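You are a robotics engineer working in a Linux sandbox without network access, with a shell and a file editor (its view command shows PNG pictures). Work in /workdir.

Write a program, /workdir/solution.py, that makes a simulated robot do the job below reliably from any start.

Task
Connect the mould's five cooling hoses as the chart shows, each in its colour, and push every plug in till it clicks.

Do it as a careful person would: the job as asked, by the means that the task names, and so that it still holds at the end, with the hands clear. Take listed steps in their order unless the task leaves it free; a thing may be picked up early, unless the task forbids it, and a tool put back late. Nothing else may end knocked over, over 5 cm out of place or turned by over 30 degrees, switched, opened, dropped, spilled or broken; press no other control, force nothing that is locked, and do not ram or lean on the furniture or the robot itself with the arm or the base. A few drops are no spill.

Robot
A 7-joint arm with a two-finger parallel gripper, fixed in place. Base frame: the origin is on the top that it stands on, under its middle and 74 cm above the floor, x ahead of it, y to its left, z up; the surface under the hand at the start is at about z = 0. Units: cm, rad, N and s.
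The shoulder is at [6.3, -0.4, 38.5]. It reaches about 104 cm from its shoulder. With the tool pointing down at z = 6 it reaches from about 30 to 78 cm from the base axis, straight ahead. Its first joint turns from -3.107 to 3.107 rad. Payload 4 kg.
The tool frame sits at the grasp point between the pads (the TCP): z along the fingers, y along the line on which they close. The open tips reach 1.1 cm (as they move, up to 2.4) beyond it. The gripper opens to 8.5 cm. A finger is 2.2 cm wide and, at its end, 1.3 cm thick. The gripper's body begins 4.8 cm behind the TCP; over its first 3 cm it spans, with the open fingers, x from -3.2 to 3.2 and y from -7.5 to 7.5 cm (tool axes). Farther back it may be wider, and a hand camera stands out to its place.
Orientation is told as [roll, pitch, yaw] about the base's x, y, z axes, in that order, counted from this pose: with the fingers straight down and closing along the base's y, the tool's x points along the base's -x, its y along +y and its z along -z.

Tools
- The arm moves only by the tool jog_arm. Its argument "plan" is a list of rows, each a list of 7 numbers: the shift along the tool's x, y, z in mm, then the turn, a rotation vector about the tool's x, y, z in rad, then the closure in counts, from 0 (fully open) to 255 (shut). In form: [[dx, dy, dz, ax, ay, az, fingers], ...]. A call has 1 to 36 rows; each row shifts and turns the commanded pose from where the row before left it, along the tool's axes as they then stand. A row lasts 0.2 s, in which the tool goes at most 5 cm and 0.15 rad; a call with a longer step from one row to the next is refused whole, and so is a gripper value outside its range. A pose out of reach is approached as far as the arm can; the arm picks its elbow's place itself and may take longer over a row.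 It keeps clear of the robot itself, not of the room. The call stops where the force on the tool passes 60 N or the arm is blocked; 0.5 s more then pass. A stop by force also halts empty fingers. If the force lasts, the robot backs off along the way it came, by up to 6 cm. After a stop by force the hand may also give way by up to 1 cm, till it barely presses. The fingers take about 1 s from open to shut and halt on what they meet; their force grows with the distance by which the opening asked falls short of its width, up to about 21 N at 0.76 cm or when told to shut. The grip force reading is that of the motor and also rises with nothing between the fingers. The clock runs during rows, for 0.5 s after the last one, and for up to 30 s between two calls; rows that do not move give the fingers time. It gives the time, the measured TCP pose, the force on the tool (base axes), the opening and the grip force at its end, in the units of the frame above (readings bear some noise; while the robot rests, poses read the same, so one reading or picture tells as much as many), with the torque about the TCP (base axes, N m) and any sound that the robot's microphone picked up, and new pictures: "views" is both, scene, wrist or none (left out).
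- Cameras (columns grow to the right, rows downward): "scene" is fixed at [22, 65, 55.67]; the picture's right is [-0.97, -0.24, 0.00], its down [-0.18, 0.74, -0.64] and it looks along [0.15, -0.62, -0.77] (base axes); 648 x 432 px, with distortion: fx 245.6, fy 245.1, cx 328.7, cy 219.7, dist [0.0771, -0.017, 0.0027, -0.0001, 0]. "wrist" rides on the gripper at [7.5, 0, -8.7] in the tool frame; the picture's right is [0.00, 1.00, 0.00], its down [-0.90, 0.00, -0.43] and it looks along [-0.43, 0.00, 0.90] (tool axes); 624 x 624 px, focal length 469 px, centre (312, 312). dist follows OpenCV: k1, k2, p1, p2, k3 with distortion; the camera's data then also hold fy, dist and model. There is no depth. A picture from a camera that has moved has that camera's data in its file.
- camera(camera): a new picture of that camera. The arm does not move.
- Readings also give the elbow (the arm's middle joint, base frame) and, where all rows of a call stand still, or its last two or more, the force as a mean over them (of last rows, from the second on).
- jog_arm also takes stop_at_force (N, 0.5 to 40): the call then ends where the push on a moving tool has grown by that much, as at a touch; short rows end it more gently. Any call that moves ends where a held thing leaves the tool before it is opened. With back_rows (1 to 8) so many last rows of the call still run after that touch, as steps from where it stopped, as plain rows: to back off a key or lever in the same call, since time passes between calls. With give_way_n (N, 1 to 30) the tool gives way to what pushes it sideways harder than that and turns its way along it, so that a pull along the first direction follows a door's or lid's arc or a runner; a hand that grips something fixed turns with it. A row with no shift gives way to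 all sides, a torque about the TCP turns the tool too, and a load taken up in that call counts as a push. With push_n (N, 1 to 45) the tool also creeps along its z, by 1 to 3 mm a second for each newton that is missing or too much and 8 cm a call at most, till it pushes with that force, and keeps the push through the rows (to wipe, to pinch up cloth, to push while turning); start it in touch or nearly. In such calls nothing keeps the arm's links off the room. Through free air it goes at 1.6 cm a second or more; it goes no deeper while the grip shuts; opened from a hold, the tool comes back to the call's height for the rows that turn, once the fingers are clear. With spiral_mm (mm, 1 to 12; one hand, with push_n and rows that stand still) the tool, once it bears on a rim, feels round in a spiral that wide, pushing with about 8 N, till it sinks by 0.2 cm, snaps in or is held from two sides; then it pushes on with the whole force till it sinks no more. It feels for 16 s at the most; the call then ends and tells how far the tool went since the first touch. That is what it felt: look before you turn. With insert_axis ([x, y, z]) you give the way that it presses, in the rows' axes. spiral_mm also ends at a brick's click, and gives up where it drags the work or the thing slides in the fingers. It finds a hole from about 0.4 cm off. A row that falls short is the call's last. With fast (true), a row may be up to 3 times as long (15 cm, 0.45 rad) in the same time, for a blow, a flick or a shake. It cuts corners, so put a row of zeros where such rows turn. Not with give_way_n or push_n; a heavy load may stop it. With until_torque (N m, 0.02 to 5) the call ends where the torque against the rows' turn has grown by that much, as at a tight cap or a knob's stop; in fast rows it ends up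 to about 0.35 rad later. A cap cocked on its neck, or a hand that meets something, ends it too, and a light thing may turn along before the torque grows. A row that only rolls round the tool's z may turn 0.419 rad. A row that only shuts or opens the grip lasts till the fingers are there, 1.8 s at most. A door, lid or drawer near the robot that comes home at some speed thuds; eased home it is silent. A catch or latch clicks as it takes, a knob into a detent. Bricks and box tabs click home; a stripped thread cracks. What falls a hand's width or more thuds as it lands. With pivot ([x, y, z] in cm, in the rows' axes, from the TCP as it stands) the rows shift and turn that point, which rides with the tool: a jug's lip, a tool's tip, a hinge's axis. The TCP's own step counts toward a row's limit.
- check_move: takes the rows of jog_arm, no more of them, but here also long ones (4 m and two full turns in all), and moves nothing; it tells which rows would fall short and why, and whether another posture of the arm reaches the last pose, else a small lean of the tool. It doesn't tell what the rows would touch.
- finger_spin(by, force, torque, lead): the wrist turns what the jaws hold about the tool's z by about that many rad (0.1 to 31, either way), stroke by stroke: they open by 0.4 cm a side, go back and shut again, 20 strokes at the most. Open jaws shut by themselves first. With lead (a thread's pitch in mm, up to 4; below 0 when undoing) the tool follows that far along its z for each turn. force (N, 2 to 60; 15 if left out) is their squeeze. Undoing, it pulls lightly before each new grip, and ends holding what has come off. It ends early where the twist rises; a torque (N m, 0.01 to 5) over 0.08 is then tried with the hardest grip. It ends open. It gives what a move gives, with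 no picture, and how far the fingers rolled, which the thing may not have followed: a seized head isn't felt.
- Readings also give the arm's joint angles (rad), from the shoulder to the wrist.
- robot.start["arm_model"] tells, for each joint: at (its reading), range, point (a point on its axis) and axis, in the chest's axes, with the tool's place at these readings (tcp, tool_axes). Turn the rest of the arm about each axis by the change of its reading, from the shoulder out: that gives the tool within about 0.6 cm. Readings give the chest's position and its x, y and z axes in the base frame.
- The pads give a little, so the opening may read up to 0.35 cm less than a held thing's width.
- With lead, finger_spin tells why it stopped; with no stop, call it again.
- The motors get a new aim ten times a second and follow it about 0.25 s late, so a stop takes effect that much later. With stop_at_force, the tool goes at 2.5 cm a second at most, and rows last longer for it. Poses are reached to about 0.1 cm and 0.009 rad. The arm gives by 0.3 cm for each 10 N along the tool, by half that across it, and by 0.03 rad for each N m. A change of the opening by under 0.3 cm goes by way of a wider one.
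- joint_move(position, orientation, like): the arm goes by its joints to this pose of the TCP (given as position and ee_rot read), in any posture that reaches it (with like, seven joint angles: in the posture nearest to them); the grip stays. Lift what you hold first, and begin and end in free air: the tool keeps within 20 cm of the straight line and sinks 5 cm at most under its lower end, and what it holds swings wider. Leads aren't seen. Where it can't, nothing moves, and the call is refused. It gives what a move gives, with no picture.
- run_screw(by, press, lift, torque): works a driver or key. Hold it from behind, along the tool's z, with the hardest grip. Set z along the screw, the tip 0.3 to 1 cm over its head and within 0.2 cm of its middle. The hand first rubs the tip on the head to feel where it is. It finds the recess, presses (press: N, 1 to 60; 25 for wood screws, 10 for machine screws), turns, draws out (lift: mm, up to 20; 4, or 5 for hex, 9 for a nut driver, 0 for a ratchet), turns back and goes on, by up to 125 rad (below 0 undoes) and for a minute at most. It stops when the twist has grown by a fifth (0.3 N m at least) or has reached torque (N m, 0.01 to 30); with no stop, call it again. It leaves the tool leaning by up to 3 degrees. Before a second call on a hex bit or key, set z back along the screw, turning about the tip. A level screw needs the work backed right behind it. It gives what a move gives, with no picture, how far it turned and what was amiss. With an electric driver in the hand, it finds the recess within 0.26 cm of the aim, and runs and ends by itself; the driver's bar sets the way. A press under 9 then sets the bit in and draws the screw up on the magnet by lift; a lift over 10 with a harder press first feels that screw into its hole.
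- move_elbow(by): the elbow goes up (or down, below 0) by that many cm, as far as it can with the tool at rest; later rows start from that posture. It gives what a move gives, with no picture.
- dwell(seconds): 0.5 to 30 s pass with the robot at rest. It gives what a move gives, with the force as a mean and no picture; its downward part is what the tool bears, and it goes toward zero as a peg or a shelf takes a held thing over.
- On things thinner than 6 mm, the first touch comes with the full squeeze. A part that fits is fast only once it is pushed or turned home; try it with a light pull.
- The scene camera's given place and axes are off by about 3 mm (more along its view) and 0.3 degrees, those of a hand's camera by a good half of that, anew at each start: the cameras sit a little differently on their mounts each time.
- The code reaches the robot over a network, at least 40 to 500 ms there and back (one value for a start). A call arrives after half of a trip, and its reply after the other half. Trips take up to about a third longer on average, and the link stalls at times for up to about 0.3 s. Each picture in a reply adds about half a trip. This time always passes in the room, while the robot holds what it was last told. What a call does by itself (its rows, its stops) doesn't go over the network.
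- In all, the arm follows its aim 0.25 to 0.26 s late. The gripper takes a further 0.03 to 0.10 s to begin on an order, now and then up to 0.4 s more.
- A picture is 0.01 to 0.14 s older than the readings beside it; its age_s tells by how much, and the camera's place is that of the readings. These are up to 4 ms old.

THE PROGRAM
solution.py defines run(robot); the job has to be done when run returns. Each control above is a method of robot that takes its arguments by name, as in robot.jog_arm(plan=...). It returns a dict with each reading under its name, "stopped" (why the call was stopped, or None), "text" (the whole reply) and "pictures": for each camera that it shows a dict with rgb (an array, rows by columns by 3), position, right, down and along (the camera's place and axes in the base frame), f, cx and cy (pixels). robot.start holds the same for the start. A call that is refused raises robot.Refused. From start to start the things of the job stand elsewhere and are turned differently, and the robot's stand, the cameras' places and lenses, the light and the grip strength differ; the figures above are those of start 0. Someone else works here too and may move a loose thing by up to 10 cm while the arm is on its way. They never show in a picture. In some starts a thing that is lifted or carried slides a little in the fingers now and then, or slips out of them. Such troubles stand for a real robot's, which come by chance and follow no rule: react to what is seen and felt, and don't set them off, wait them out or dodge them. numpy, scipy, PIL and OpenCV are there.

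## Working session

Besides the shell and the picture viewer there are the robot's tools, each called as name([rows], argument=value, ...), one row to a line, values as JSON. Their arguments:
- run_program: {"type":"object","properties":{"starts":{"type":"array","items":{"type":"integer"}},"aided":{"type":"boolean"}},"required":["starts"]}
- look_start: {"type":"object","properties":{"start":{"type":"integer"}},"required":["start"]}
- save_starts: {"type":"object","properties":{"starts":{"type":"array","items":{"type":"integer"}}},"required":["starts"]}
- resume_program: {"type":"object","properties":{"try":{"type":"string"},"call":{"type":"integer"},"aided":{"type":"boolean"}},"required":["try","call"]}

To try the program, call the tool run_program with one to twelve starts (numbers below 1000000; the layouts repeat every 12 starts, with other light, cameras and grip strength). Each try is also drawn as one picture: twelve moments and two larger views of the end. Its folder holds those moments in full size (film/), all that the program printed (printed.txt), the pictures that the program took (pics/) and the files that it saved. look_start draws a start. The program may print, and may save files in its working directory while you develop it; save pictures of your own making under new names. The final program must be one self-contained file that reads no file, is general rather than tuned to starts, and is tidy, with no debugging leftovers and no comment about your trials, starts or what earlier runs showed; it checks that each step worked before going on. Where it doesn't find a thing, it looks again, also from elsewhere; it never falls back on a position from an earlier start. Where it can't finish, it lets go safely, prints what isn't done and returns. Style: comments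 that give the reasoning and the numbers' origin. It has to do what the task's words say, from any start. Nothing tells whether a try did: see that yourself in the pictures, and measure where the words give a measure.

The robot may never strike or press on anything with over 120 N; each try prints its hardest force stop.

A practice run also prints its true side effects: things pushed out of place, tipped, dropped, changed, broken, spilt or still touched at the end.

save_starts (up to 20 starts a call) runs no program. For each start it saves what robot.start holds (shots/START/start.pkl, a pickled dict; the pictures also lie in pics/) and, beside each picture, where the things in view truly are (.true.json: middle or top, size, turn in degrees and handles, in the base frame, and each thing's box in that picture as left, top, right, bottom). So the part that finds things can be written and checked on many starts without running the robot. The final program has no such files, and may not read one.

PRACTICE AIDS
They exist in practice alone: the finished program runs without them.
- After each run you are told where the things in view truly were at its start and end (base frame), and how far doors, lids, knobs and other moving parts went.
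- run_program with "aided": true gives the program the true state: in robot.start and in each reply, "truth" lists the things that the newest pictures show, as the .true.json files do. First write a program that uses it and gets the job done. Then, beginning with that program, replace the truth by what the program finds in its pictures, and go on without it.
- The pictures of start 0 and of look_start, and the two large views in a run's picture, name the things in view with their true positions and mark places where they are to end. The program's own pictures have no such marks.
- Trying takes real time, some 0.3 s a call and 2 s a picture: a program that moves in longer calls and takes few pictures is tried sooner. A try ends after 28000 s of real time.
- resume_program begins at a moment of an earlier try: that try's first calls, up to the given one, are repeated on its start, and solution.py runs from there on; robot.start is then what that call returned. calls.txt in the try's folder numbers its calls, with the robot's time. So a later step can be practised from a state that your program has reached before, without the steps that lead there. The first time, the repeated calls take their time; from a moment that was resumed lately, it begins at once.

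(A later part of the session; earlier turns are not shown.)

```bash
cd /workdir; cat dev/p1_geom.py dev/p2_arm.py
```

```text
"""Connect the mould's five cooling hoses as the chart shows.

The hand camera finds the sockets, the plugs and the run of each hose, anew before
every move. A plug is taken with the fingers leaning towards its tip, so that it can
be stood upright over its socket with the hose leaving freely behind it. It is pushed
in till it clicks and then tried with a light pull. A hose whose plugs can't be taken
as they lie is first laid down elsewhere.

Units are cm, rad and N. Holds and ways are compared by a "price": one unit is about
1.7 rad of joint travel, or 0.5 cm less room for the hand than is wanted. The weights
in a price only rank what is possible; what would collide has an infinite price.
"""
import contextlib
import itertools
import math
from collections import Counter, namedtuple

import cv2
import numpy as np
from scipy.optimize import least_squares
from scipy.spatial import cKDTree
from scipy.spatial.transform import Rotation

# ---------------------------------------------------------------- the job

# The lines printed on the chart, in working order. The hand works from the bench's front, so
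# the hoses of the back row go in first, then the one that crosses the rows, then the front row.
STAGES = ((("blue", "B", "3"), ("red", "D", "5")),
          (("red", "C", "2"),),
          (("blue", "A", "6"), ("black", "4", "1")))
CHART = [line for stage in STAGES for line in stage]
COLOURS = ("red", "blue", "black")

# Sizes of the parts, measured with the hand camera.
HOSE_LENGTH = {"red": 50.0, "blue": 42.0, "black": 26.0}  # between the plugs
HOSE_RADIUS = 0.4
# With one plug seated, the hose arches over and the other plug comes to rest about this far
# from it, dipping by this angle. It follows from the hose's length and stiffness.
TAIL = {"red": (40.0, 0.0), "blue": (31.0, 0.4), "black": (15.0, 1.5)}
ARCH_TOP = 28.0  # about the height to which a connected hose rises
PLUG_LENGTH, SLEEVE_END, HEX_END = 5.4, 3.1, 4.0  # counted from the hose's end
SLEEVE_RADIUS, HEX_RADIUS, NIPPLE_RADIUS = 0.75, 0.85, 0.4
BORE_RADIUS, SOCKET_RADIUS = 0.42, 1.0
# Socket mouths in their block's frame: u along the bench away from the manifold,
# v across it to the front, z over the bench.
MOULD = {"5": (-5.5, -2.8, 10.3), "3": (0.5, -2.8, 10.3), "2": (5.5, -2.8, 10.3),
         "6": (-5.5, 2.8, 10.3), "4": (0.5, 2.8, 10.3), "1": (5.5, 2.8, 10.3)}
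MANIFOLD = {"D": (-2.8, -2.8, 7.8), "B": (2.8, -2.8, 7.8),
            "C": (-2.8, 2.8, 7.8), "A": (2.8, 2.8, 7.8)}

UP = np.array([0.0, 0.0, 1.0])
FINGERS_DOWN = np.diag([-1.0, 1.0, -1.0])  # the tool's axes at roll = pitch = yaw = 0
WIDE = 8.5  # the gripper's full opening


class Stuck(Exception):
    """A step can't be done from here; the message says which."""


class NoWay(Stuck):
    """The arm can't get to a place; it hasn't run into anything."""


class Caught(Stuck):
    """A held hose doesn't come along."""


def unit(v):
    v = np.asarray(v, float)
    return v / (np.linalg.norm(v, axis=-1, keepdims=True) + 1e-12)


def norm(v):
    return np.linalg.norm(v, axis=-1)


def dot(a, b):
    return np.sum(np.multiply(a, b), axis=-1)


def across(v, axis):
    """The unit vector along the part of v that is square to the axis."""
    return unit(v - axis * dot(v, axis)[..., None])


def square_to(axis):
    """Two unit vectors square to the axis and to each other."""
    helper = np.where(np.abs(axis[..., 2:]) < 0.9, UP, [1.0, 0.0, 0.0])
    first = unit(np.cross(helper, axis))
    return first, np.cross(axis, first)


def carrying(a, b):
    """The rotations that take the directions a to b, and what is level beside them to level."""
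    return np.stack([b, *square_to(b)], -1) @ np.stack([a, *square_to(a)], -2)


def spin(vector):
    return Rotation.from_rotvec(vector).as_matrix()


def turn_between(R0, R1):
    """The rotation vector, in base axes, that takes R0 to R1."""
    return Rotation.from_matrix(R1 @ np.swapaxes(R0, -1, -2)).as_rotvec()


def heading(angle):
    return np.stack([np.cos(angle), np.sin(angle), np.zeros_like(angle)], -1)


def bearing(v):
    return np.arctan2(v[..., 1], v[..., 0])


def wrap(angle):
    return (angle + math.pi) % (2 * math.pi) - math.pi


def resample(line, step):
    """Points along a polyline, at most step apart."""
    s = np.r_[0, np.cumsum(norm(np.diff(line, axis=0)))]
    t = np.linspace(0, s[-1], max(2, int(math.ceil(s[-1] / step)) + 1))
    return np.stack([np.interp(t, s, c) for c in np.transpose(line)], -1)


# ---------------------------------------------------------------- the arm

class Kinematics:
    """The arm's model from robot.start. All methods work on stacks of postures."""

    def __init__(self, start):
        model = start["arm_model"]
        chest, origin = np.array(start["chest axes"]).T, np.array(start["chest position"])
        self.at = np.array(model["at"])
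        self.low, self.high = np.array(model["range"]).T
        self.points = np.array(model["point"]) @ chest.T + origin
        self.axes = unit(np.array(model["axis"]) @ chest.T)
        self.cross = np.array([np.cross(np.eye(3), a) for a in self.axes])
        self.tcp = chest @ model["tcp"] + origin
        self.tool = Rotation.from_matrix(chest @ np.array(model["tool_axes"]).T).as_matrix()
        self.refused = []  # postures that the robot wouldn't go to

    def forward(self, q):
        """The TCP, the tool's axes, and each joint's point and axis."""
        R, shift = np.broadcast_to(np.eye(3), q.shape[:-1] + (3, 3)), 0.0
        points, axes = [], []
        for i, K in enumerate(self.cross):
            points.append(R @ self.points[i] + shift)
            axes.append(R @ self.axes[i])
            angle = (q[..., i] - self.at[i])[..., None, None]
            R = R @ (np.eye(3) + np.sin(angle) * K + (1 - np.cos(angle)) * (K @ K))
            shift = points[i] - R @ self.points[i]
        return R @ self.tcp + shift, R @ self.tool, np.stack(points, -2), np.stack(axes, -2)

    def solve(self, p, R, q, rounds, swivel=1.0):
        """Damped Newton steps from q to the poses; swivel = 0 holds the third joint."""
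        weight = np.array([1, 1, swivel, 1, 1, 1, 1])[:, None]
        for k in range(rounds + 1):
            p1, R1, points, axes = self.forward(q)
            # 30 cm, the hand's length, count as much as one radian. A pose is reached at
            # 0.004 of that, which is the 0.1 cm to which the arm itself gets there.
            miss = np.concatenate([(p - p1) / 30, turn_between(R1, R)], -1)
            if k == rounds:
                return q, norm(miss) < 0.004
            J = weight * np.concatenate([np.cross(axes, p1[:, None] - points) / 30, axes], -1)
            damping = (0.0003 + 0.03 * np.minimum(norm(miss), 1))[:, None, None] * np.eye(6)
            step = (J @ np.linalg.solve(np.swapaxes(J, 1, 2) @ J + damping, miss[..., None]))[..., 0]
            q = q + step * np.minimum(1, 0.7 / (norm(step) + 1e-9))[:, None]
            q[:, 3] = np.clip(q[:, 3], 0.1, 2.8)  # the elbow stays bent the same way

    def room_to_limits(self, q):
        return np.minimum(q - self.low, self.high - q).min(-1)

    def strain(self, q):
        """A price for postures near a joint's limit or with the elbow swung out."""
        return 6 * np.maximum(0, 0.35 - self.room_to_limits(q)) + 0.5 * np.abs(q[..., 2])

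    def slide(self, q, p, R):
        """The postures at three steps of the straight ways from q to the poses, and which
        of these ways stay in reach."""
        q = np.broadcast_to(q, (len(p), 7))
        p0, R0 = self.forward(q)[:2]
        turn, steps, good = turn_between(R0, R), [], True
        for t in (1 / 3, 2 / 3, 1.0):
            q, reached = self.solve(p0 + t * (p - p0), spin(t * turn) @ R0, q, 6)
            good = good & reached & (self.room_to_limits(q) > 0.08) & (q[:, 3] > 0.2)
            steps.append(q)
        return np.stack(steps, 1), good

    def postures(self, p, R):
        """Elbow-up postures for a stack of poses, and the pose that each one is for."""
        swivels = np.array([0.0, -0.6, 0.6])
        owner = np.repeat(np.arange(len(p)), len(swivels))
        p, R, swivel = p[owner], R[owner], np.tile(swivels, len(p))
        wrist = p - 31 * R[:, :, 2] - self.points[1]  # the wrist is 31 cm behind the TCP
        q = np.tile([0.0, 0.7, 0.0, 1.4, 0.0, 1.0, 0.0], (len(p), 1))  # hand down at mid reach
        q[:, 0], q[:, 2] = bearing(wrist) + 0.5 * swivel, swivel
        q[:, 6] = -bearing(np.einsum("nij,ni->nj", self.forward(q)[1], R[:, :, 0]))
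        q, reached = self.solve(p, R, q, 22, swivel=0.0)
        flipped = q * [1, 1, 1, 1, 1, -1, 1] + [0, 0, 0, 0, math.pi, 0, math.pi]
        q, owner, reached = wrap(np.r_[q, flipped]), np.r_[owner, owner], np.r_[reached, reached]
        good = reached & (self.room_to_limits(q) > 0.05) & (q[:, 3] > 0.25)
        return q[good], owner[good]


def tip_reach(opening):
    """How far the fingertips stand beyond the TCP. They swing on links, from 1.1 cm when
    open to 2.4 cm when shut."""
    return math.sqrt(5.75 ** 2 - (opening / 2 - 0.57) ** 2) - 3.32


def finger_balls(opening):
    """Balls (x, y, z, radius in tool axes) that fill the two fingers, 2.2 cm wide and 1.3 cm
    thick, and their links, which span 15 cm when open."""
    y, z = opening / 2, tip_reach(opening)
    one = [(x, y + 0.6, z - back, 0.6) for x in (-0.55, 0.55) for back in (0.55, 1.5, 2.5)]
    one += [(0, y + 1.2, z - 3.6, 1.35), (0, y + 2.0, z - 5.0, 1.35), (0, y + 0.8, z - 5.2, 1.9),
            (0, y / 2 + 4.1, z / 2 - 6.1, 1.2), (0, 5.7, -7.1, 1.2), (0, y / 2 + 1.0, -5.5, 2.1)]
    one = np.array(one)
    return np.r_[one, one * [1, -1, 1, 1]]


# The rest of the hand: palm, body, plug box, camera and its arm, wrist module, wrist.
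HAND_BALLS = np.array([
    (0, -1.8, -8.5, 3.0), (0, 1.8, -8.5, 3.0), (0, 0, -11.5, 4.0), (-4.4, 0, -9.6, 2.1),
    (-4.4, 0, -12, 2.1), (8.1, 0, -9.9, 2.1), (5.3, 0, -11.3, 1.3), (5.3, -3, -14.7, 2.2),
    (5.3, 0, -14.7, 2.2), (5.3, 3, -14.7, 2.2), (0, 0, -15.5, 4.3), (0, 0, -20, 4.5),
    (0, 0, -25, 5.0), (0, 0, -31, 6.0)])


class Room:
    """What the arm must keep off: upright rounded boxes, the bench, and the hoses."""

    def __init__(self, boxes=(), hoses=()):
        self.boxes = list(boxes)
        self.hoses = (cKDTree(hoses[:, :3]), hoses[:, 3]) if len(hoses) else None

    def add(self, centre, half, yaw=0.0, radius=0.0):
        self.boxes.append((np.float32(centre), np.float32(half), np.float32(spin(UP * yaw)), radius))

    def distance(self, points):
        """From points to the nearest box, the bench left aside."""
        flat = np.ascontiguousarray(points.reshape(-1, 3).T, np.float32)
        nearest = np.full(flat.shape[1], np.inf, np.float32)
        for centre, half, axes, radius in self.boxes:
            out = np.abs(axes.T @ (flat - centre[:, None])) - half[:, None]
            outside = np.sqrt(np.square(np.maximum(out, 0)).sum(0))
            nearest = np.minimum(nearest, outside + np.minimum(out.max(0), 0) - radius)
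        return nearest.reshape(points.shape[:-1])

    def clearance(self, centres, radii):
        """The gap from each ball to the nearest hard thing."""
        return np.minimum(self.distance(centres), centres[..., 2]) - radii

    def hose_gap(self, centres, radii):
        """The gap from each ball to the nearest hose or loose plug; 3 cm is far enough."""
        if self.hoses is None:
            return np.full(centres.shape[:-1], 3.0)
        tree, thickness = self.hoses
        far, index = tree.query(centres, distance_upper_bound=10.0)
        return np.minimum(far - np.r_[thickness, 0][index] - radii, 3.0)


def robot_room():
    """The parts of the robot that stand still, as the cameras show them."""
    room = Room()
    room.add((0, 4, 5), (12.5, 18, 5.5))  # its plate
    room.add((6, 0, 24), (0, 0, 15), radius=5.5)  # the arm's foot and shoulder
    room.add((-5, 17.5, 70), (0, 0, 60), radius=4.0)  # the pole on the plate
    room.add((-5, 17.5, 100), (0, 0, 35), radius=9.5)  # high up, the robot keeps this far from it
    return room


def place(balls, p, R):
    """The centres of balls that ride on the tool, at a stack of poses."""
    return p[..., None, :] + balls[:, :3] @ np.swapaxes(R, -1, -2)


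Pose = namedtuple("Pose", "p R q")  # the TCP, the tool's axes and the joint angles
Route = namedtuple("Route", "price path index")  # index tells to which of the goals it leads
# The point that a held hose leads to, how far from there it lets the hand go, and how much
# it is drawn that way rather than hanging down.
Tether = namedtuple("Tether", "point reach draw")
WAYS_OUT = np.r_[[UP], [heading(turn) * math.cos(rise) + UP * math.sin(rise)
                        for rise in (0.15, 0.7, 1.15) for turn in np.radians(np.arange(0, 360, 30))]]


class Planner:
    """Finds clear ways through a room for the hand at an opening, and for a plug in it.

    front is the direction in which there is room for detours."""

    def __init__(self, kin, room, front, opening, held=None, tether=None):
        self.kin, self.room, self.held, self.tether = kin, room, held, tether
        self.hand = self.balls = np.r_[finger_balls(opening), HAND_BALLS]
        if held:
            self.balls = np.r_[self.hand, np.c_[held.at(np.array([0.5, 2.5, 4.7])), [0.8] * 3]]
        # A path may bow out by so much along the bench, to the front and upwards.
        self.bows = np.array([(0, 0, 0), (0, 0, 8), (0, 0, 18), (0, 0, 30), (0, 12, 4), (12, 8, 10),
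                              (-12, 8, 10)]) @ np.array([np.cross(front, UP), front, UP])

    def gaps(self, q):
        """For postures, the least gap to hard things and the least gap to hoses."""
        p, R, joints, _ = self.kin.forward(q)
        shoulder, elbow, wrist = (joints[..., i, None, :] for i in (1, 3, 5))
        upper = shoulder + (elbow - shoulder) * np.array([[0.5], [0.75], [1.0]])
        fore = elbow + (wrist - elbow) * np.array([[0.25], [0.5], [0.75]])
        centres = np.concatenate([place(self.balls, p, R), upper, fore], -2)
        radii = np.r_[self.balls[:, 3], 5.5, 5.5, 7.0, 6.0, 6.0, 6.0]  # the links, with 1 cm to spare
        soft = self.room.hose_gap(centres[..., :len(self.hand), :], self.hand[:, 3])
        return self.room.clearance(centres, radii).min(-1), soft.min(-1)

    def way_out(self, q, length, liked):
        """The clearest straight shift near the liked direction and the posture at its end, or None."""
        p, R = self.kin.forward(q)[:2]
        steps, good = self.kin.slide(q, p + length * WAYS_OUT, R)
        hard, soft = self.gaps(steps)
        good &= hard.min(1) > min(0.5, self.gaps(q)[0] - 0.2)
        merit = np.minimum(hard, 2).sum(1) + 0.4 * np.minimum(soft, 1.5).sum(1) + 4 * WAYS_OUT @ unit(liked)
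        best = np.where(good, merit, -np.inf).argmax()
        return (length * WAYS_OUT[best], steps[best, -1]) if good[best] else None

    def bands(self, starts, goals, bows, knots=13):
        """Smooth joint paths on which the TCP bows out of the straight line by a vector."""
        t, starts = np.linspace(0, 1, knots)[:, None], np.broadcast_to(starts, goals.shape)
        q = starts[:, None] + (goals - starts)[:, None] * t
        p0, p1 = self.kin.forward(starts)[0][:, None], self.kin.forward(goals)[0][:, None]
        way = p0 + (p1 - p0) * (t * t * (3 - 2 * t)) + bows[:, None] * np.sin(math.pi * t) ** 0.8
        for k in range(10):
            if k < 7:
                q[:, 1:-1] = (q[:, :-2] + 2 * q[:, 1:-1] + q[:, 2:]) / 4
            p, _, points, axes = self.kin.forward(q[:, 1:-1])
            J = np.cross(axes, p[..., None, :] - points)
            miss = (way[:, 1:-1] - p)[..., None]
            step = (J @ np.linalg.solve(np.swapaxes(J, -1, -2) @ J + 30 * np.eye(3), miss))[..., 0]
            q[:, 1:-1] = np.clip(q[:, 1:-1] + step, self.kin.low + 0.08, self.kin.high - 0.08)
        between = (q[:, :-1] + q[:, 1:]) / 2
        return np.insert(q, np.arange(1, knots), between, axis=1)

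    def path_prices(self, paths):
        """Joint travel plus a price for brushing hoses; infinite near anything hard."""
        hard, soft = self.gaps(paths)
        # 2.5 cm to spare is wanted and half of it needed, but the ends may lie closer to something.
        slope = 0.4 * np.arange(paths.shape[1])
        short = np.minimum(2.5, np.minimum(hard[:, :1] + slope, hard[:, -1:] + slope[::-1])) - hard
        clear = (short < 1.25) & (hard > np.minimum(0.4, hard[:, :1] - 0.1))
        for posture in self.kin.refused:
            clear[:, 2:] &= norm(paths[:, 2:] - posture) > 0.3
        price = 0.6 * norm(np.diff(paths, axis=1)).sum(1) + 0.5 * np.maximum(0, short).sum(1)
        price += 0.35 * np.maximum(0, 1.5 - soft[:, 1:-1]).sum(1)
        if self.tether:
            p, R = self.kin.forward(paths)[:2]
            away = self.tether.point - p
            price += 0.4 * np.maximum(0, norm(away) - self.tether.reach).sum(1)
            if self.held:
                price += 0.02 * np.maximum(0, p[..., 2] - 24).sum(1)  # that would lift the tail
                # The hose's bearing round the plug: at half a turn it would wind round the hand.
                pull = np.einsum("...ij,...i->...j", R, self.tether.draw * unit(away * [1, 1, 0]) - 0.7 * UP)
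                wound = np.unwrap(np.arctan2(pull[..., 1], pull @ across(UP, self.held.axis)), axis=1)
                price += 0.3 * np.maximum(0, np.abs(wound) - 2.3).sum(1)
        return np.where(clear.all(1), price, np.inf)

    def direct(self, start, goals):
        """Paths to the goals with each of the bows, and the goal that each one is for."""
        index = np.repeat(np.arange(len(goals)), len(self.bows))
        return self.bands(start, goals[index], np.resize(self.bows, (len(index), 3))), index

    def roundabout(self, start, goals):
        """Paths by way of postures with the wrist 75 cm up and 55 cm out, where it can turn freely."""
        index = np.repeat(np.arange(len(goals)), 5)
        raised = np.tile([0, 0.65, 0, 0.8], (len(index), 1))
        raised[:, 0] = np.clip(goals[index, 0] + np.resize([-1, -0.5, 0, 0.5, 1], len(index)), -3, 3)
        starts = np.tile(start, (len(index), 1))
        corners = [starts, np.c_[raised, starts[:, 4:]], np.c_[raised, goals[index, 4:]], goals[index]]
        legs = [np.linspace(a, b, 15, axis=1)[:, 1:] for a, b in zip(corners, corners[1:])]
        return np.concatenate([starts[:, None], *legs], 1), index

    def plan(self, start, goals, prices):
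        """The cheapest clear Route to one of the goal postures, or None."""
        least, best = 0.6 * norm(goals - start) + prices, None
        order = np.argsort(least)[:24]
        for kind in (self.direct,) if self.tether else (self.direct, self.roundabout):
            for first in range(0, len(order), 4):
                some = order[first:first + 4]
                if best and best.price < least[some[0]] + (2 if kind == self.direct else 6):
                    break
                paths, index = kind(start, goals[some])
                total = self.path_prices(paths) + prices[some[index]]
                if total.min() < (best.price if best else np.inf):
                    best = Route(total.min(), paths[total.argmin()], some[index[total.argmin()]])
        return best

    def route(self, start, p, R, prices=0.0, near=None):
        """The Route to the handiest of a stack of poses, or None; near is a posture to keep close to."""
        if near is None:
            goals, owner = self.kin.postures(p, R)
        else:
            steps, good = self.kin.slide(near, p, R)
            goals, owner = steps[good, -1], np.flatnonzero(good)
        if not len(goals):
            return None
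        hard, soft = self.gaps(goals)
        price = (prices + np.zeros(len(p)))[owner] + self.kin.strain(goals) + np.maximum(0, 2 - soft)
        clear = (hard > 1.5) & (soft > 1.5) if near is None else hard > 0.5
        route = self.plan(start, goals[clear], price[clear])
        return route and route._replace(index=owner[clear][route.index])


class Arm:
    """Moves the robot and keeps its latest readings."""

    def __init__(self, robot):
        self.robot = robot
        self.kin = Kinematics(robot.start)
        self.closure = 0
        self.read(robot.start)

    def read(self, reply):
        self.p = np.array(reply["position"], float)
        self.R = Rotation.from_euler("xyz", reply["ee_rot"]).as_matrix() @ FINGERS_DOWN
        self.q = np.array(reply["joint angles"], float)
        self.opening = reply["opening"]
        self.heard = str(reply.get("heard", ""))
        self.stopped = reply["stopped"]
        log_reply(self, reply)

    # Short straight moves, by jog_arm.

    def rows_to(self, p, R, step):
        """Equal rows to a pose. Of a call's 36 rows, some are left for standing still, and a turn
        of 0.1 rad keeps within the 0.15 that a row may have."""
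        turn = self.R.T @ turn_between(self.R, R)
        count = min(30, max(1, math.ceil(max(norm(p - self.p) / step, norm(turn) / 0.1))))
        return [[*(10 * (self.R @ spin(turn * i / count)).T @ (p - self.p) / count),
                 *(turn / count), self.closure] for i in range(count)]

    def jog(self, rows, **options):
        self.read(self.robot.jog_arm(plan=[[float(v) for v in row] for row in rows], **options))

    def still(self, count):
        return [[0, 0, 0, 0, 0, 0, self.closure]] * count

    def line(self, p, R=None, step=2.0, rest=0, **options):
        """Straight to a pose, step cm a row, then stand still for some rows."""
        self.jog(self.rows_to(p, self.R if R is None else R, step) + self.still(rest), **options)

    def nudge(self, shift, **options):
        """Make up for what a move fell short by."""
        self.line(self.p + shift, rest=1, **options)

    def draw(self, p, R=None):
        """Move a held hose by feel. It weighs under 1 N, so 15 N mean that it is caught."""
        self.line(p, R, step=1.0, stop_at_force=15)
        if self.stopped:
            raise (Caught("the hose is caught") if "force" in self.stopped else self.halt())

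    def halt(self):
        """The exception for a call that was stopped."""
        return Stuck(f"the arm stopped: {self.stopped.split(';')[0]}")

    def fingers(self, opening):
        """Open or shut to a width; the 255 counts span 8.55 cm."""
        self.closure = int(round(np.clip(255 * (1 - opening / 8.55), 0, 255)))
        self.jog(self.still(1))

    # Long moves, planned in joint space and run by joint_move.

    def go(self, q):
        p, R = self.kin.forward(q)[:2]
        angles = Rotation.from_matrix(R @ FINGERS_DOWN).as_euler("xyz")
        self.read(self.robot.joint_move(position=p.tolist(), orientation=angles.tolist(), like=q.tolist()))

    def follow(self, path, by_feel=False):
        """Run a path in as few joint moves as keep within 1.5 cm of it.

        by_feel draws the hand along in short legs; the joint moves then only set the elbow."""
        marks = np.array([(0, 0, 2), (8, 0, -10), (0, 0, -31)], float)  # fingertips, camera, wrist
        p, R = self.kin.forward(path)[:2]
        planned = place(marks, p, R)
        here = 0
        longest = reach = 3 if by_feel else len(path)
        while here < len(path) - 1:
            for there in range(min(len(path) - 1, here + reach), here, -1):
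                straight = np.linspace(path[here], path[there], 2 * (there - here) + 1)
                swept = place(marks, *self.kin.forward(straight)[:2])
                if norm(swept[:, None] - planned[here:there + 1]).max(-1).min(0).max() < 1.5:
                    break
            if by_feel:
                self.draw(p[there], R[there])
            try:
                self.go(path[there])
            except self.robot.Refused:
                log('joint_move refused', here, there, path[there])
                if there == here + 1:
                    self.kin.refused.append(path[there])
                    raise NoWay("the arm refused a move") from None
                reach = (there - here) // 2
                continue
            if self.stopped:
                trouble = self.halt()
                with contextlib.suppress(self.robot.Refused):
                    self.go(path[here])  # back the way it came, off whatever it met
                raise trouble
            here, reach = there, longest

    def travel(self, find, by_feel=False):
        """Follow the Route that find gives for the present posture; another, if one is refused."""
        for _ in range(4):
            route = find(self.q)
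            if route is None:
                break
            try:
                self.follow(route.path, by_feel)
                return route
            except NoWay:
                continue
        raise NoWay("there is no clear way for the arm")
```

```bash
cd /workdir; cat dev/p7_plan.py
```

```text
# ---------------------------------------------------------------- choosing the next move

DEPTH = PLUG_LENGTH - HEX_END  # of a seated nipple
# A plug to take and the socket for it. risk is the part of the price that moving the hose first could save.
Connect = namedtuple("Connect", "price risk hose end name hold lean")
# A hose to take at one Pose, lift by rise and lay down at another; descent holds the poses
# by which the hand comes down.
Shift = namedtuple("Shift", "price hose hold rise descent drop tether")


def reachable(planner, p, R, price):
    """Postures for poses that the hand can come to along its fingers, their pose's index and price."""
    kin = planner.kin
    q, owner = kin.postures(p, R) if len(p) else (np.zeros((0, 7)), np.zeros(0, int))
    if not len(q):
        return q, owner, price[owner]
    steps, good = kin.slide(q, (p - 7 * R[:, :, 2])[owner], R[owner])
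    good &= (kin.room_to_limits(q) > 0.12) & (planner.gaps(steps[:, -1])[0] > 0.8)
    return q[good], owner[good], (price[owner] + kin.strain(q))[good]


def distinct(q, price, count):
    """The indices of the cheapest postures that aren't much alike."""
    kept = []
    for i in np.argsort(price):
        if len(kept) < count and np.isfinite(price[i]) and all(norm(q[i] - q[k]) > 0.6 for k in kept):
            kept.append(i)
    return kept


def way_in(planner, hold):
    """For Arm.travel: the way to 7 cm short of a hold."""
    return lambda start: planner.route(start, hold.p[None] - 7 * hold.R[:, 2], hold.R[None], near=hold.q)


class Carriage:
    """The ways in which a plug, held so, can be brought upright before its socket.

    legs holds for each way the postures to go through, prices their prices, and falls the
    direction in which the hose will then leave the socket."""

    def __init__(self, station, hose, end, name, held):
        far, mouth, kin = hose.plugs[1 - end], station.sockets[name], station.arm.kin
        # The short hose hangs clear of the bench from its first plug; the long ones drag their tails.
        hangs = not hose.seated and HOSE_LENGTH[hose.colour] < 30
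        reach = HOSE_LENGTH[hose.colour] - 3 if hose.seated else np.inf
        self.planner = station.planner(PLUG_GRIP, hose, held, Tether(far.back, reach, 0.1 if hangs else 1.0))
        side = np.radians(np.arange(15, 166, 15))  # where the hand stands; the front is at 90 degrees
        R = stood_up(held, station.yaw + side + math.pi)
        tip, outward = held.at(PLUG_LENGTH), heading(station.yaw + side)
        if hangs:  # it falls to where its plug last leant: make that in front of the mould, off the hand
            falls = heading(station.yaw + np.radians(np.where(side < 1.5, 128, 52)))
        else:
            falls = unit((far.back - mouth) * [1, 1, 0]) + 0 * outward
        # A hose that leaves on the hand's side comes to lie on the fingers; a whole arch rises above them.
        apart = np.arccos(np.clip(dot(outward, falls), -1, 1))
        price = 2.5 * np.maximum(0, 1.5 - apart) + 6 * np.maximum(0, 0.7 - apart)
        price *= 0.4 if hose.seated else 1.0
        price += 0.8 * np.abs(side - math.pi / 2) + self.tightness(mouth - R @ tip, R)
        clear = np.flatnonzero(np.isfinite(price))
        q, owner, price = reachable(self.planner, (mouth - R @ tip)[clear], R[clear], price[clear])
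        owner, legs, good = clear[owner], [], True
        # The plug is measured again 7 cm before the socket, where its hose doesn't hide it.
        stops = [(mouth + 2 * UP + 7 * outward, R)]
        if hangs:
            stops.append((mouth + 8 * UP + 10 * outward, spin(0.55 * np.cross(UP, falls)) @ R))
        for at, R in stops if len(q) else ():
            steps, reached = kin.slide(q, (at - R @ tip)[owner], R[owner])
            q, good = steps[:, -1], good & reached & (self.planner.gaps(steps)[0].min(1) > 0.3)
            legs.insert(0, q)
        self.legs = np.stack(legs, 1)[good] if legs else np.zeros((0, 1, 7))
        self.prices, self.falls = (price[good], falls[owner[good]]) if legs else (price, falls[:0])

    def tightness(self, p, R):
        """A price for what is near the hand as it pushes the plug in and leaves it."""
        balls, room = np.r_[finger_balls(READY), HAND_BALLS], self.planner.room
        stops = np.stack([p - DEPTH * UP, p + UP, p + UP - 3.5 * R[:, :, 2], p + UP - 7 * R[:, :, 2]], 1)
        centres = place(balls, stops, R[:, None])
        hard = (room.clearance(centres, balls[:, 3]) + 0.6 * (balls[:, 3] < 0.7)).min((1, 2))
        soft = room.hose_gap(centres, balls[:, 3]).min((1, 2))
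        return np.where(hard > 0.3, 2 * np.maximum(0, 0.8 - hard) + 0.8 * np.maximum(0, 1 - soft), np.inf)

    def route(self, start):
        return self.planner.plan(start, self.legs[:, 0], self.prices)

    def start(self, q):
        """The lift from the posture in which the plug is taken and the Route from there, or None."""
        lift = self.planner.way_out(q, 9, UP)
        route = lift and self.route(lift[1])
        return route and (lift[0], route)


class Chooser:
    """Weighs what can be done next. Whatever it gives has a clear way from beginning to end."""

    def __init__(self, station):
        self.station, self.kin = station, station.arm.kin
        self.misses = []  # (what, where) of the holds tried since a plug was last seated
        self.catches = Counter()  # by colour, how often a hose didn't come along

    def missed(self, what, point):
        """How often a hold near this point has been tried in vain."""
        return sum(norm(point - where) < 2 for kind, where in self.misses if kind == what)

    def choose(self):
        """The next Connect, or a Shift that prepares one. The more Shifts have been made for one
        plug, the poorer a hold is accepted."""
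        station = self.station
        # A hose that has held back three times is trapped, and isn't forced.
        trapped = [colour for colour in COLOURS if self.catches[colour] >= 3]
        due = [(hose, names) for hose, names in station.due() if hose.colour not in trapped]
        if not due:
            raise Stuck(f"a {trapped[0]} hose is trapped" if trapped else "the next hose isn't to be seen")
        shifts = sum(kind == "shift" for kind, _ in self.misses)
        # A loose hose on the blocks would be caught under the arches.
        for hose in station.hoses if len(station.home) % 2 == 0 and shifts < 3 else ():
            if not hose.seated and hose.price < SURE + 0.1 and hose.colour not in trapped:
                move = station.astray(hose) and self.shift(hose)
                if move:
                    return move
        best = self.connect(due)
        move = best and shifts < 2 and self.hampered(best.hose) and self.shift(best.hose)
        if move:
            return move
        if best is None or best.risk > 3.5 + 1.5 * shifts:
            hoses = {id(hose): hose for hose, _ in due}.values()
            move = min(filter(None, map(self.shift, hoses)), key=lambda move: move.price, default=None)
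            if move and (best is None or move.price + 1 < best.risk):
                return move
        if best is None:
            raise Stuck("no plug can be reached")
        return best

    def hampered(self, hose):
        """Whether a hose had better be laid anew. The tail of a curled one may fall any way, and
        one that lies under another would lift that onto its arch."""
        crossings = self.station.covered(hose)
        if hose.seated:  # no more than 20 cm of a tail can be drawn out
            return min(crossings, default=0) > HOSE_LENGTH[hose.colour] - 18
        return hose.curled or bool(crossings)

    # Seating a plug.

    def connect(self, due):
        """The cheapest Connect, or None. Ways are worked out only as long as they can still win."""
        plans, best = [], None
        for hose, names in due:
            # The tail of a hose that is begun mustn't be mixed up with a plug of its twin.
            twins = [line[0] for line in self.station.undone()].count(hose.colour) > 1
            if hose.price < (SURE + 0.05 if hose.seated and twins else SURE + 0.2):
                plans += [plan for end in range(hose.seated, 2) if hose.plugs[end].score > 0
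                          for plan in self.holds_for(hose, end, names)]
        planner = self.station.planner(READY)
        for least, plan, carriage in sorted(plans, key=lambda entry: entry[0])[:24]:
            if best and least > best.price - 0.5:
                break
            start = carriage.start(plan.hold.q)
            log('  prove', plan.hose.colour, plan.end, plan.name, 'least %.1f risk %.1f' % (least, plan.risk), start and 'total %.1f' % (plan.price + start[1].price))
            if start and (best is None or plan.price + start[1].price < best.price):
                if way_in(planner, plan.hold)(self.station.arm.q):
                    best = plan._replace(price=plan.price + start[1].price)
        return best

    def holds_for(self, hose, end, names):
        """For good holds on a plug: the least whole price, the Connect without its way, the Carriage."""
        station, plug = self.station, hose.plugs[end]
        p, R, price, lean = plug_holds(station.room(hose, plug.at(2.7)), plug)
        # At the edge of the arm's reach, a socket may be served at one lean alone.
        tried = (np.arange(len(p)) < 24) | (rank_in_cell(np.degrees(lean)[:, None]) < 8)
        p, R, lean = p[tried], R[tried], lean[tried]
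        q, owner, price = reachable(station.planner(READY), p, R, price[tried])
        price = price + 3.0 * self.missed("connect", plug.at(2.7)) + 6 * max(0.0, hose.price - 0.35)
        for name in names if len(q) else ():
            extra, least, carriages = self.aftermath(hose, end, name, names), np.full(len(q), np.inf), {}
            for value in np.unique(lean[owner]):
                some = np.flatnonzero(lean[owner] == value)
                held = plug.in_tool(p[owner[some[0]]], R[owner[some[0]]])  # alike for all holds of a lean
                carriage = carriages[value] = Carriage(station, hose, end, name, held)
                if len(carriage.legs):
                    least[some] = (0.6 * norm(q[some, None] - carriage.legs[:, 0]) + carriage.prices).min(1)
            for i in distinct(q, price + least, 7):
                k = owner[i]
                hold = Pose(p[k], R[k], q[i])
                plan = Connect(price[i] + extra, price[i] + 0.3 * extra, hose, end, name, hold, lean[k])
                yield plan.price + least[i], plan, carriages[lean[k]]

    def prospect(self, room, plug):
        """The price of the best hold that the arm would have on a plug; 6 if it had none."""
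        p, R, price, _ = plug_holds(room, plug, LEANS[[0, 3, 5]], ROLLS[:24:2])
        return min([6.0, *reachable(self.station.planner(READY), p[:5], R[:5], price[:5])[2]])

    def aftermath(self, hose, end, name, names):
        """A price for what seating a hose's first plug does to its tail and to other hoses."""
        if hose.seated:
            return 0.0
        station, far, mouth = self.station, hose.plugs[1 - end], self.station.sockets[name]
        price = 4.0 * self.hampered(hose)
        if HOSE_LENGTH[hose.colour] < 30:
            # Its sockets are neighbours: a plug in the nearer stands between the arm and the other.
            return price + 1.5 * any(norm(mouth) < norm(station.sockets[other]) for other in names)
        # A tail that has to be pushed may buckle and end anywhere; one that is drawn follows.
        way, along = (far.back - mouth) * [1, 1, 0], unit((far.back - hose.plugs[end].back) * [1, 1, 0])
        price += 0.25 * max(0.0, TAIL[hose.colour][0] - way @ along - 3)
        tail = drooping(seated(hose.colour, name, station.sockets), unit(way)).plugs[1]
        over_edge = max(0.0, station.local(tail.at(PLUG_LENGTH))[1] - station.edge - 1)
        return price + 0.6 * self.prospect(station.room(hose), tail) + 0.7 * over_edge

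    # Moving a hose so that its plugs lie free.

    def layings(self, hose):
        """(price, turn, Hose) for the best places to lay a hose down, the cheapest first.

        A hose with a seated plug is swung round that plug, a loose one is laid along the bench."""
        station, room, spine = self.station, self.station.room(hose), hose.spine()
        flat = station.tidy(hose)
        if hose.seated:
            pivot = hose.plugs[0].back
            way = unit((spine[round(hose.shown * (len(spine) - 1))] - pivot) * [1, 1, 0])
            shape = hose if flat else drooping(hose.plugs[0], way)
            now = wrap(bearing(way) - station.yaw - math.pi / 2)  # counted from the front
            turns = np.radians(np.arange(-78, 79, 6)) - now
            motions = [(turn, pivot) for turn in turns if abs(turn) > 0.08 or not flat]
        else:
            middle, length = len(spine) // 2, HOSE_LENGTH[hose.colour]
            pivot = spine[middle] * [1, 1, 0]
            way = unit(((spine[-1] - spine[0]) if flat else spine[middle + 1] - spine[middle - 1]) * [1, 1, 0])
            ends = [Plug(hose.colour, pivot + 0.8 * UP + sign * length / 2 * way, sign * way) for sign in (-1, 1)]
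            shape = hose if flat else guessed(ends)
            square = wrap(2 * (station.yaw - bearing(way))) / 2
            turns = (0, 0.15, -0.15) if flat else (0, math.pi)
            # Lanes 3 cm apart, a hose and a finger, between the blocks' front and the bench's edge.
            motions = [(square + turn, station.world((u, v, 0))) for turn in turns
                       for u in (-18, -11, -4) for v in (11, 14, 17, 20, 23)]
        rated = []
        for turn, at in motions:
            new = shape.moved(at - spin(UP * turn) @ pivot, spin(UP * turn))
            v = station.local(new.body()[:, :3])[:, 1]
            price = 0.03 * new.plugs[1].apart(shape.plugs[1]) + max(0.0, v.max() - station.edge + 1)
            if not hose.seated:  # an end may land 7 cm to a side, and nothing would keep it on the bench
                price += 0.5 * max(0.0, 9 - v.min()) + 0.2 * max(0.0, v.max() - station.edge + 8)
            for plug in new.plugs[hose.seated:] if price < 6 else ():
                # It won't land exactly there, so the places to either side count too.
                for side in (-1.5, 0, 1.5):
                    near = plug.moved(side * square_to(plug.axis)[0], np.eye(3))
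                    offers = plug_holds(room, near, LEANS[[0, 3]], ROLLS[:24:3])[2]
                    price += min([6.0, *offers]) / 5 / (2 - hose.seated)
            rated.append((price, turn, new))
        best = []
        for price, turn, new in sorted(rated, key=lambda entry: entry[0]):
            if len(best) >= 8 and price > best[0][0]:
                break
            price += 0.4 * np.mean([self.prospect(room, plug) for plug in new.plugs[hose.seated:]])
            best = sorted(best + [(price, turn, new)], key=lambda entry: entry[0])
        return best

    def pinches(self, hose, prices):
        """The best holds on a hose, given a price for each point of its spine: poses, prices, points."""
        spine, room = hose.spine(), self.station.room(hose)
        usable = np.arange(6 * hose.seated, round(hose.shown * (len(spine) - 1)) + (1 if hose.shown == 1 else -1))
        # A thin hose turns to fit the pads, so they may be set askew to keep the hand off a block.
        index, sign, askew = (grid.ravel() for grid in np.meshgrid(usable, (-1, 1), (0, -0.5, 0.5)))
        axes = sign[:, None] * (spin(askew[:, None] * UP) @ hose.tangents()[index, :, None])[..., 0]
        p, R, which, lean, depth = holds(room, spine[index], axes, LEANS[[0, 3, 5]], ROLLS[:24:3], 1.5)
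        index = index[which]
        price = crowding(room, p, R) + prices[index] + np.abs(askew[which]) + 0.5 * lean
        price += 2 * self.missed("shift", p)
        # A traced hose may lie 1 cm lower than it seems; the pads should reach past it even so.
        lower = np.clip(spine[index, 2] - HOSE_RADIUS, 0, 1) * -R[:, 2, 2] / np.cos(lean)
        price += 3 * np.maximum(0, 0.25 + lower - depth)
        order = [i for i in np.argsort(price) if price[i] < np.inf][:200]
        return p[order], R[order], price[order], index[order]

    def shift(self, hose):
        """The best Shift for a hose, or None.

        A loose hose that doesn't lie tidily is hauled: taken near one end, drawn up till it hangs
        free, and laid down lengthwise like a rope. Any other is carried much as it lies."""
        station, spine = self.station, hose.spine()
        room, planner = station.room(hose), station.planner(READY)
        hauled = not hose.seated and not station.tidy(hose)
        along = STRIDE * np.arange(len(spine))
        to_end = np.minimum(along, along[::-1])
        # The farther from the pinch, the more a plug lags behind.
        lag = along[::-1] if hose.seated else 0.6 * (to_end.max() - to_end)
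        if hose.shown * (len(spine) - 1) < 6 * hose.seated + 2:
            return None
        # To come out from under another hose, it is taken well away from the crossing.
        crossings, price = station.covered(hose), 0.2 * np.abs(to_end - 7) if hauled else 0.15 * lag
        if crossings and hose.seated:
            price = price + 6 * (along > min(crossings) - 7)
        elif crossings:
            price = price + 3 * ramp(np.abs(along[:, None] - crossings).min(1), 25, 5)
        p, R, price, index = self.pinches(hose, price)
        moves = []
        for worth, turn, new in self.layings(hose)[:6 if hauled else 4] if len(p) else ():
            turns = carrying(hose.tangents()[index], new.tangents()[index]) if hauled else spin(UP * turn)
            p1, R1 = new.spine()[index] + (turns @ (p - spine[index])[..., None])[..., 0], turns @ R
            p1[:, 2] = np.maximum(p1[:, 2], 1.1 - place(finger_balls(READY), 0 * p1, R1)[..., 2].min(1))
            total = price + np.minimum(crowding(room, p1 + UP, R1), 9) + 1.5 * hauled * norm(turn_between(R, R1))
            best = np.argsort(total)
            best = best[rank_in_cell(2 * index[best, None] > len(spine)) < 24]  # some from each half
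            q, owner, total = reachable(planner, p[best], R[best], total[best])
            if not len(q):
                continue
            owner = best[owner]
            steps, good = self.kin.slide(q, p1[owner], R1[owner])
            good &= planner.gaps(steps[:, -1])[0] > 0
            for k in distinct(q, np.where(good, total, np.inf), 12 if hauled else 5):
                i, drop = owner[k], Pose(p1[owner[k]], R1[owner[k]], steps[k, -1])
                tail = min(lag[index[i]], 22 if crossings else 15)
                rise, tether = self.leeway(hose, p[i], along[index[i]], tail)
                if hauled:
                    descent, extra = self.descent(hose, index[i], new, drop)
                else:
                    descent, extra = [(drop.p + min(rise, 10) * UP, drop.R)], 0.0
                hold = Pose(p[i], R[i], q[k])
                move = Shift(worth + 0.3 * total[k] + extra, hose, hold, rise, descent, drop, tether)
                if move.price < min([np.inf] + [other.price for other in moves]):
                    if self.way_over(move, q[k]) and way_in(planner, move.hold)(station.arm.q):
                        log('  shift', hose.colour, 'price %.1f %.1f' % (worth, total[k]), 'turn %.0f rise %.0f' % (math.degrees(norm(turn_between(R[i], R1[i]))), rise), station.local(p[i]), '->', station.local(p1[i]), *['haul', index[i], (descent[0][0] - drop.p) @ station.axes, 'extra %.1f tilt %.2f' % (extra, norm(turn_between(descent[0][1], drop.R)))] * hauled)
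                        moves.append(move)
                        break
            if moves and not hauled:
                break
        return moves[-1] if moves else None

    def leeway(self, hose, p, along, tail):
        """A Shift's rise and Tether, for a pinch at p that is so far along the hose and has a tail beyond it."""
        if not hose.seated:
            return 5.0, Tether(p, np.inf, 0.0)  # 5 cm clear the other hoses
        # A tail droops by 0.6 of its length. From behind the blocks, it has to pass over them.
        rise = max(5.0, 3 + 0.6 * tail, self.station.astray(hose) * (ARCH_TOP - p[2]))
        tether = Tether(hose.plugs[0].back, along - 4, 1.0)
        while rise > 4 and norm(p + rise * UP - tether.point) > tether.reach:
            rise -= 1
        return rise, tether

    def descent(self, hose, i, new, drop):
        """A Shift's descent for a hose that is hauled by its spine's point i, and a price for it."""
        spine, forth = hose.spine(), new.tangents()[i] * (-1 if 2 * i > len(hose.spine()) else 1)
        to_tip = STRIDE * np.where(np.arange(len(spine)) < i, i, len(spine) - 1 - i) + 3  # on each point's side
        # Held level, the long side hangs 10 cm out, and its tip 5 cm short of its length down.
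        # Tilted up, it arches farther out, which spares the arm's reach; so does going less high.
        tilt, lower = (grid.ravel() for grid in np.meshgrid([0.0, 0.35, 0.7], np.arange(0, 24, 4)))
        out, hang = 10 + 8 * tilt, to_tip.max() - 5 - 8 * tilt
        p = drop.p + np.maximum(0, to_tip.max() - out)[:, None] * forth
        R = spin(tilt[:, None] * np.cross(forth, UP)) @ drop.R
        # What lies on or behind the blocks must be drawn over them, or over the arch that it rests on.
        hurdle = np.maximum(spine[:, 2], 10 * (self.station.local(spine)[:, 1] < 3))
        taut = np.sqrt(np.maximum(0, (to_tip + 2) ** 2 - norm((spine - p[:, None])[..., :2]) ** 2))
        height = np.maximum(hang + 3, ((hurdle + taut - drop.p[2]) * (hurdle > 5)).max(1)) - lower
        reached = self.kin.slide(drop.q, p + height[:, None] * UP, R)[1]
        price = np.where(reached, 0.1 * lower + 0.5 * tilt, np.inf)
        k = price.argmin()
        top, touch = p[k] + height[k] * UP, p[k] + min(height[k], hang[k]) * UP
        return [(top, R[k]), (touch, R[k]), (drop.p + 6 * UP, drop.R)], price[k]

    def way_over(self, move, q):
        """A Shift's Planner, its lift from the posture q and, for Arm.travel, its way on; or None."""
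        planner, (p, R) = self.station.planner(HOSE_GRIP, move.hose, tether=move.tether), move.descent[0]

        def find(start):
            return planner.route(start, p[None], R[None], near=move.drop.q)

        lift = planner.way_out(q, move.rise, UP)
        return lift and find(lift[1]) and (planner, lift[0], find)
```

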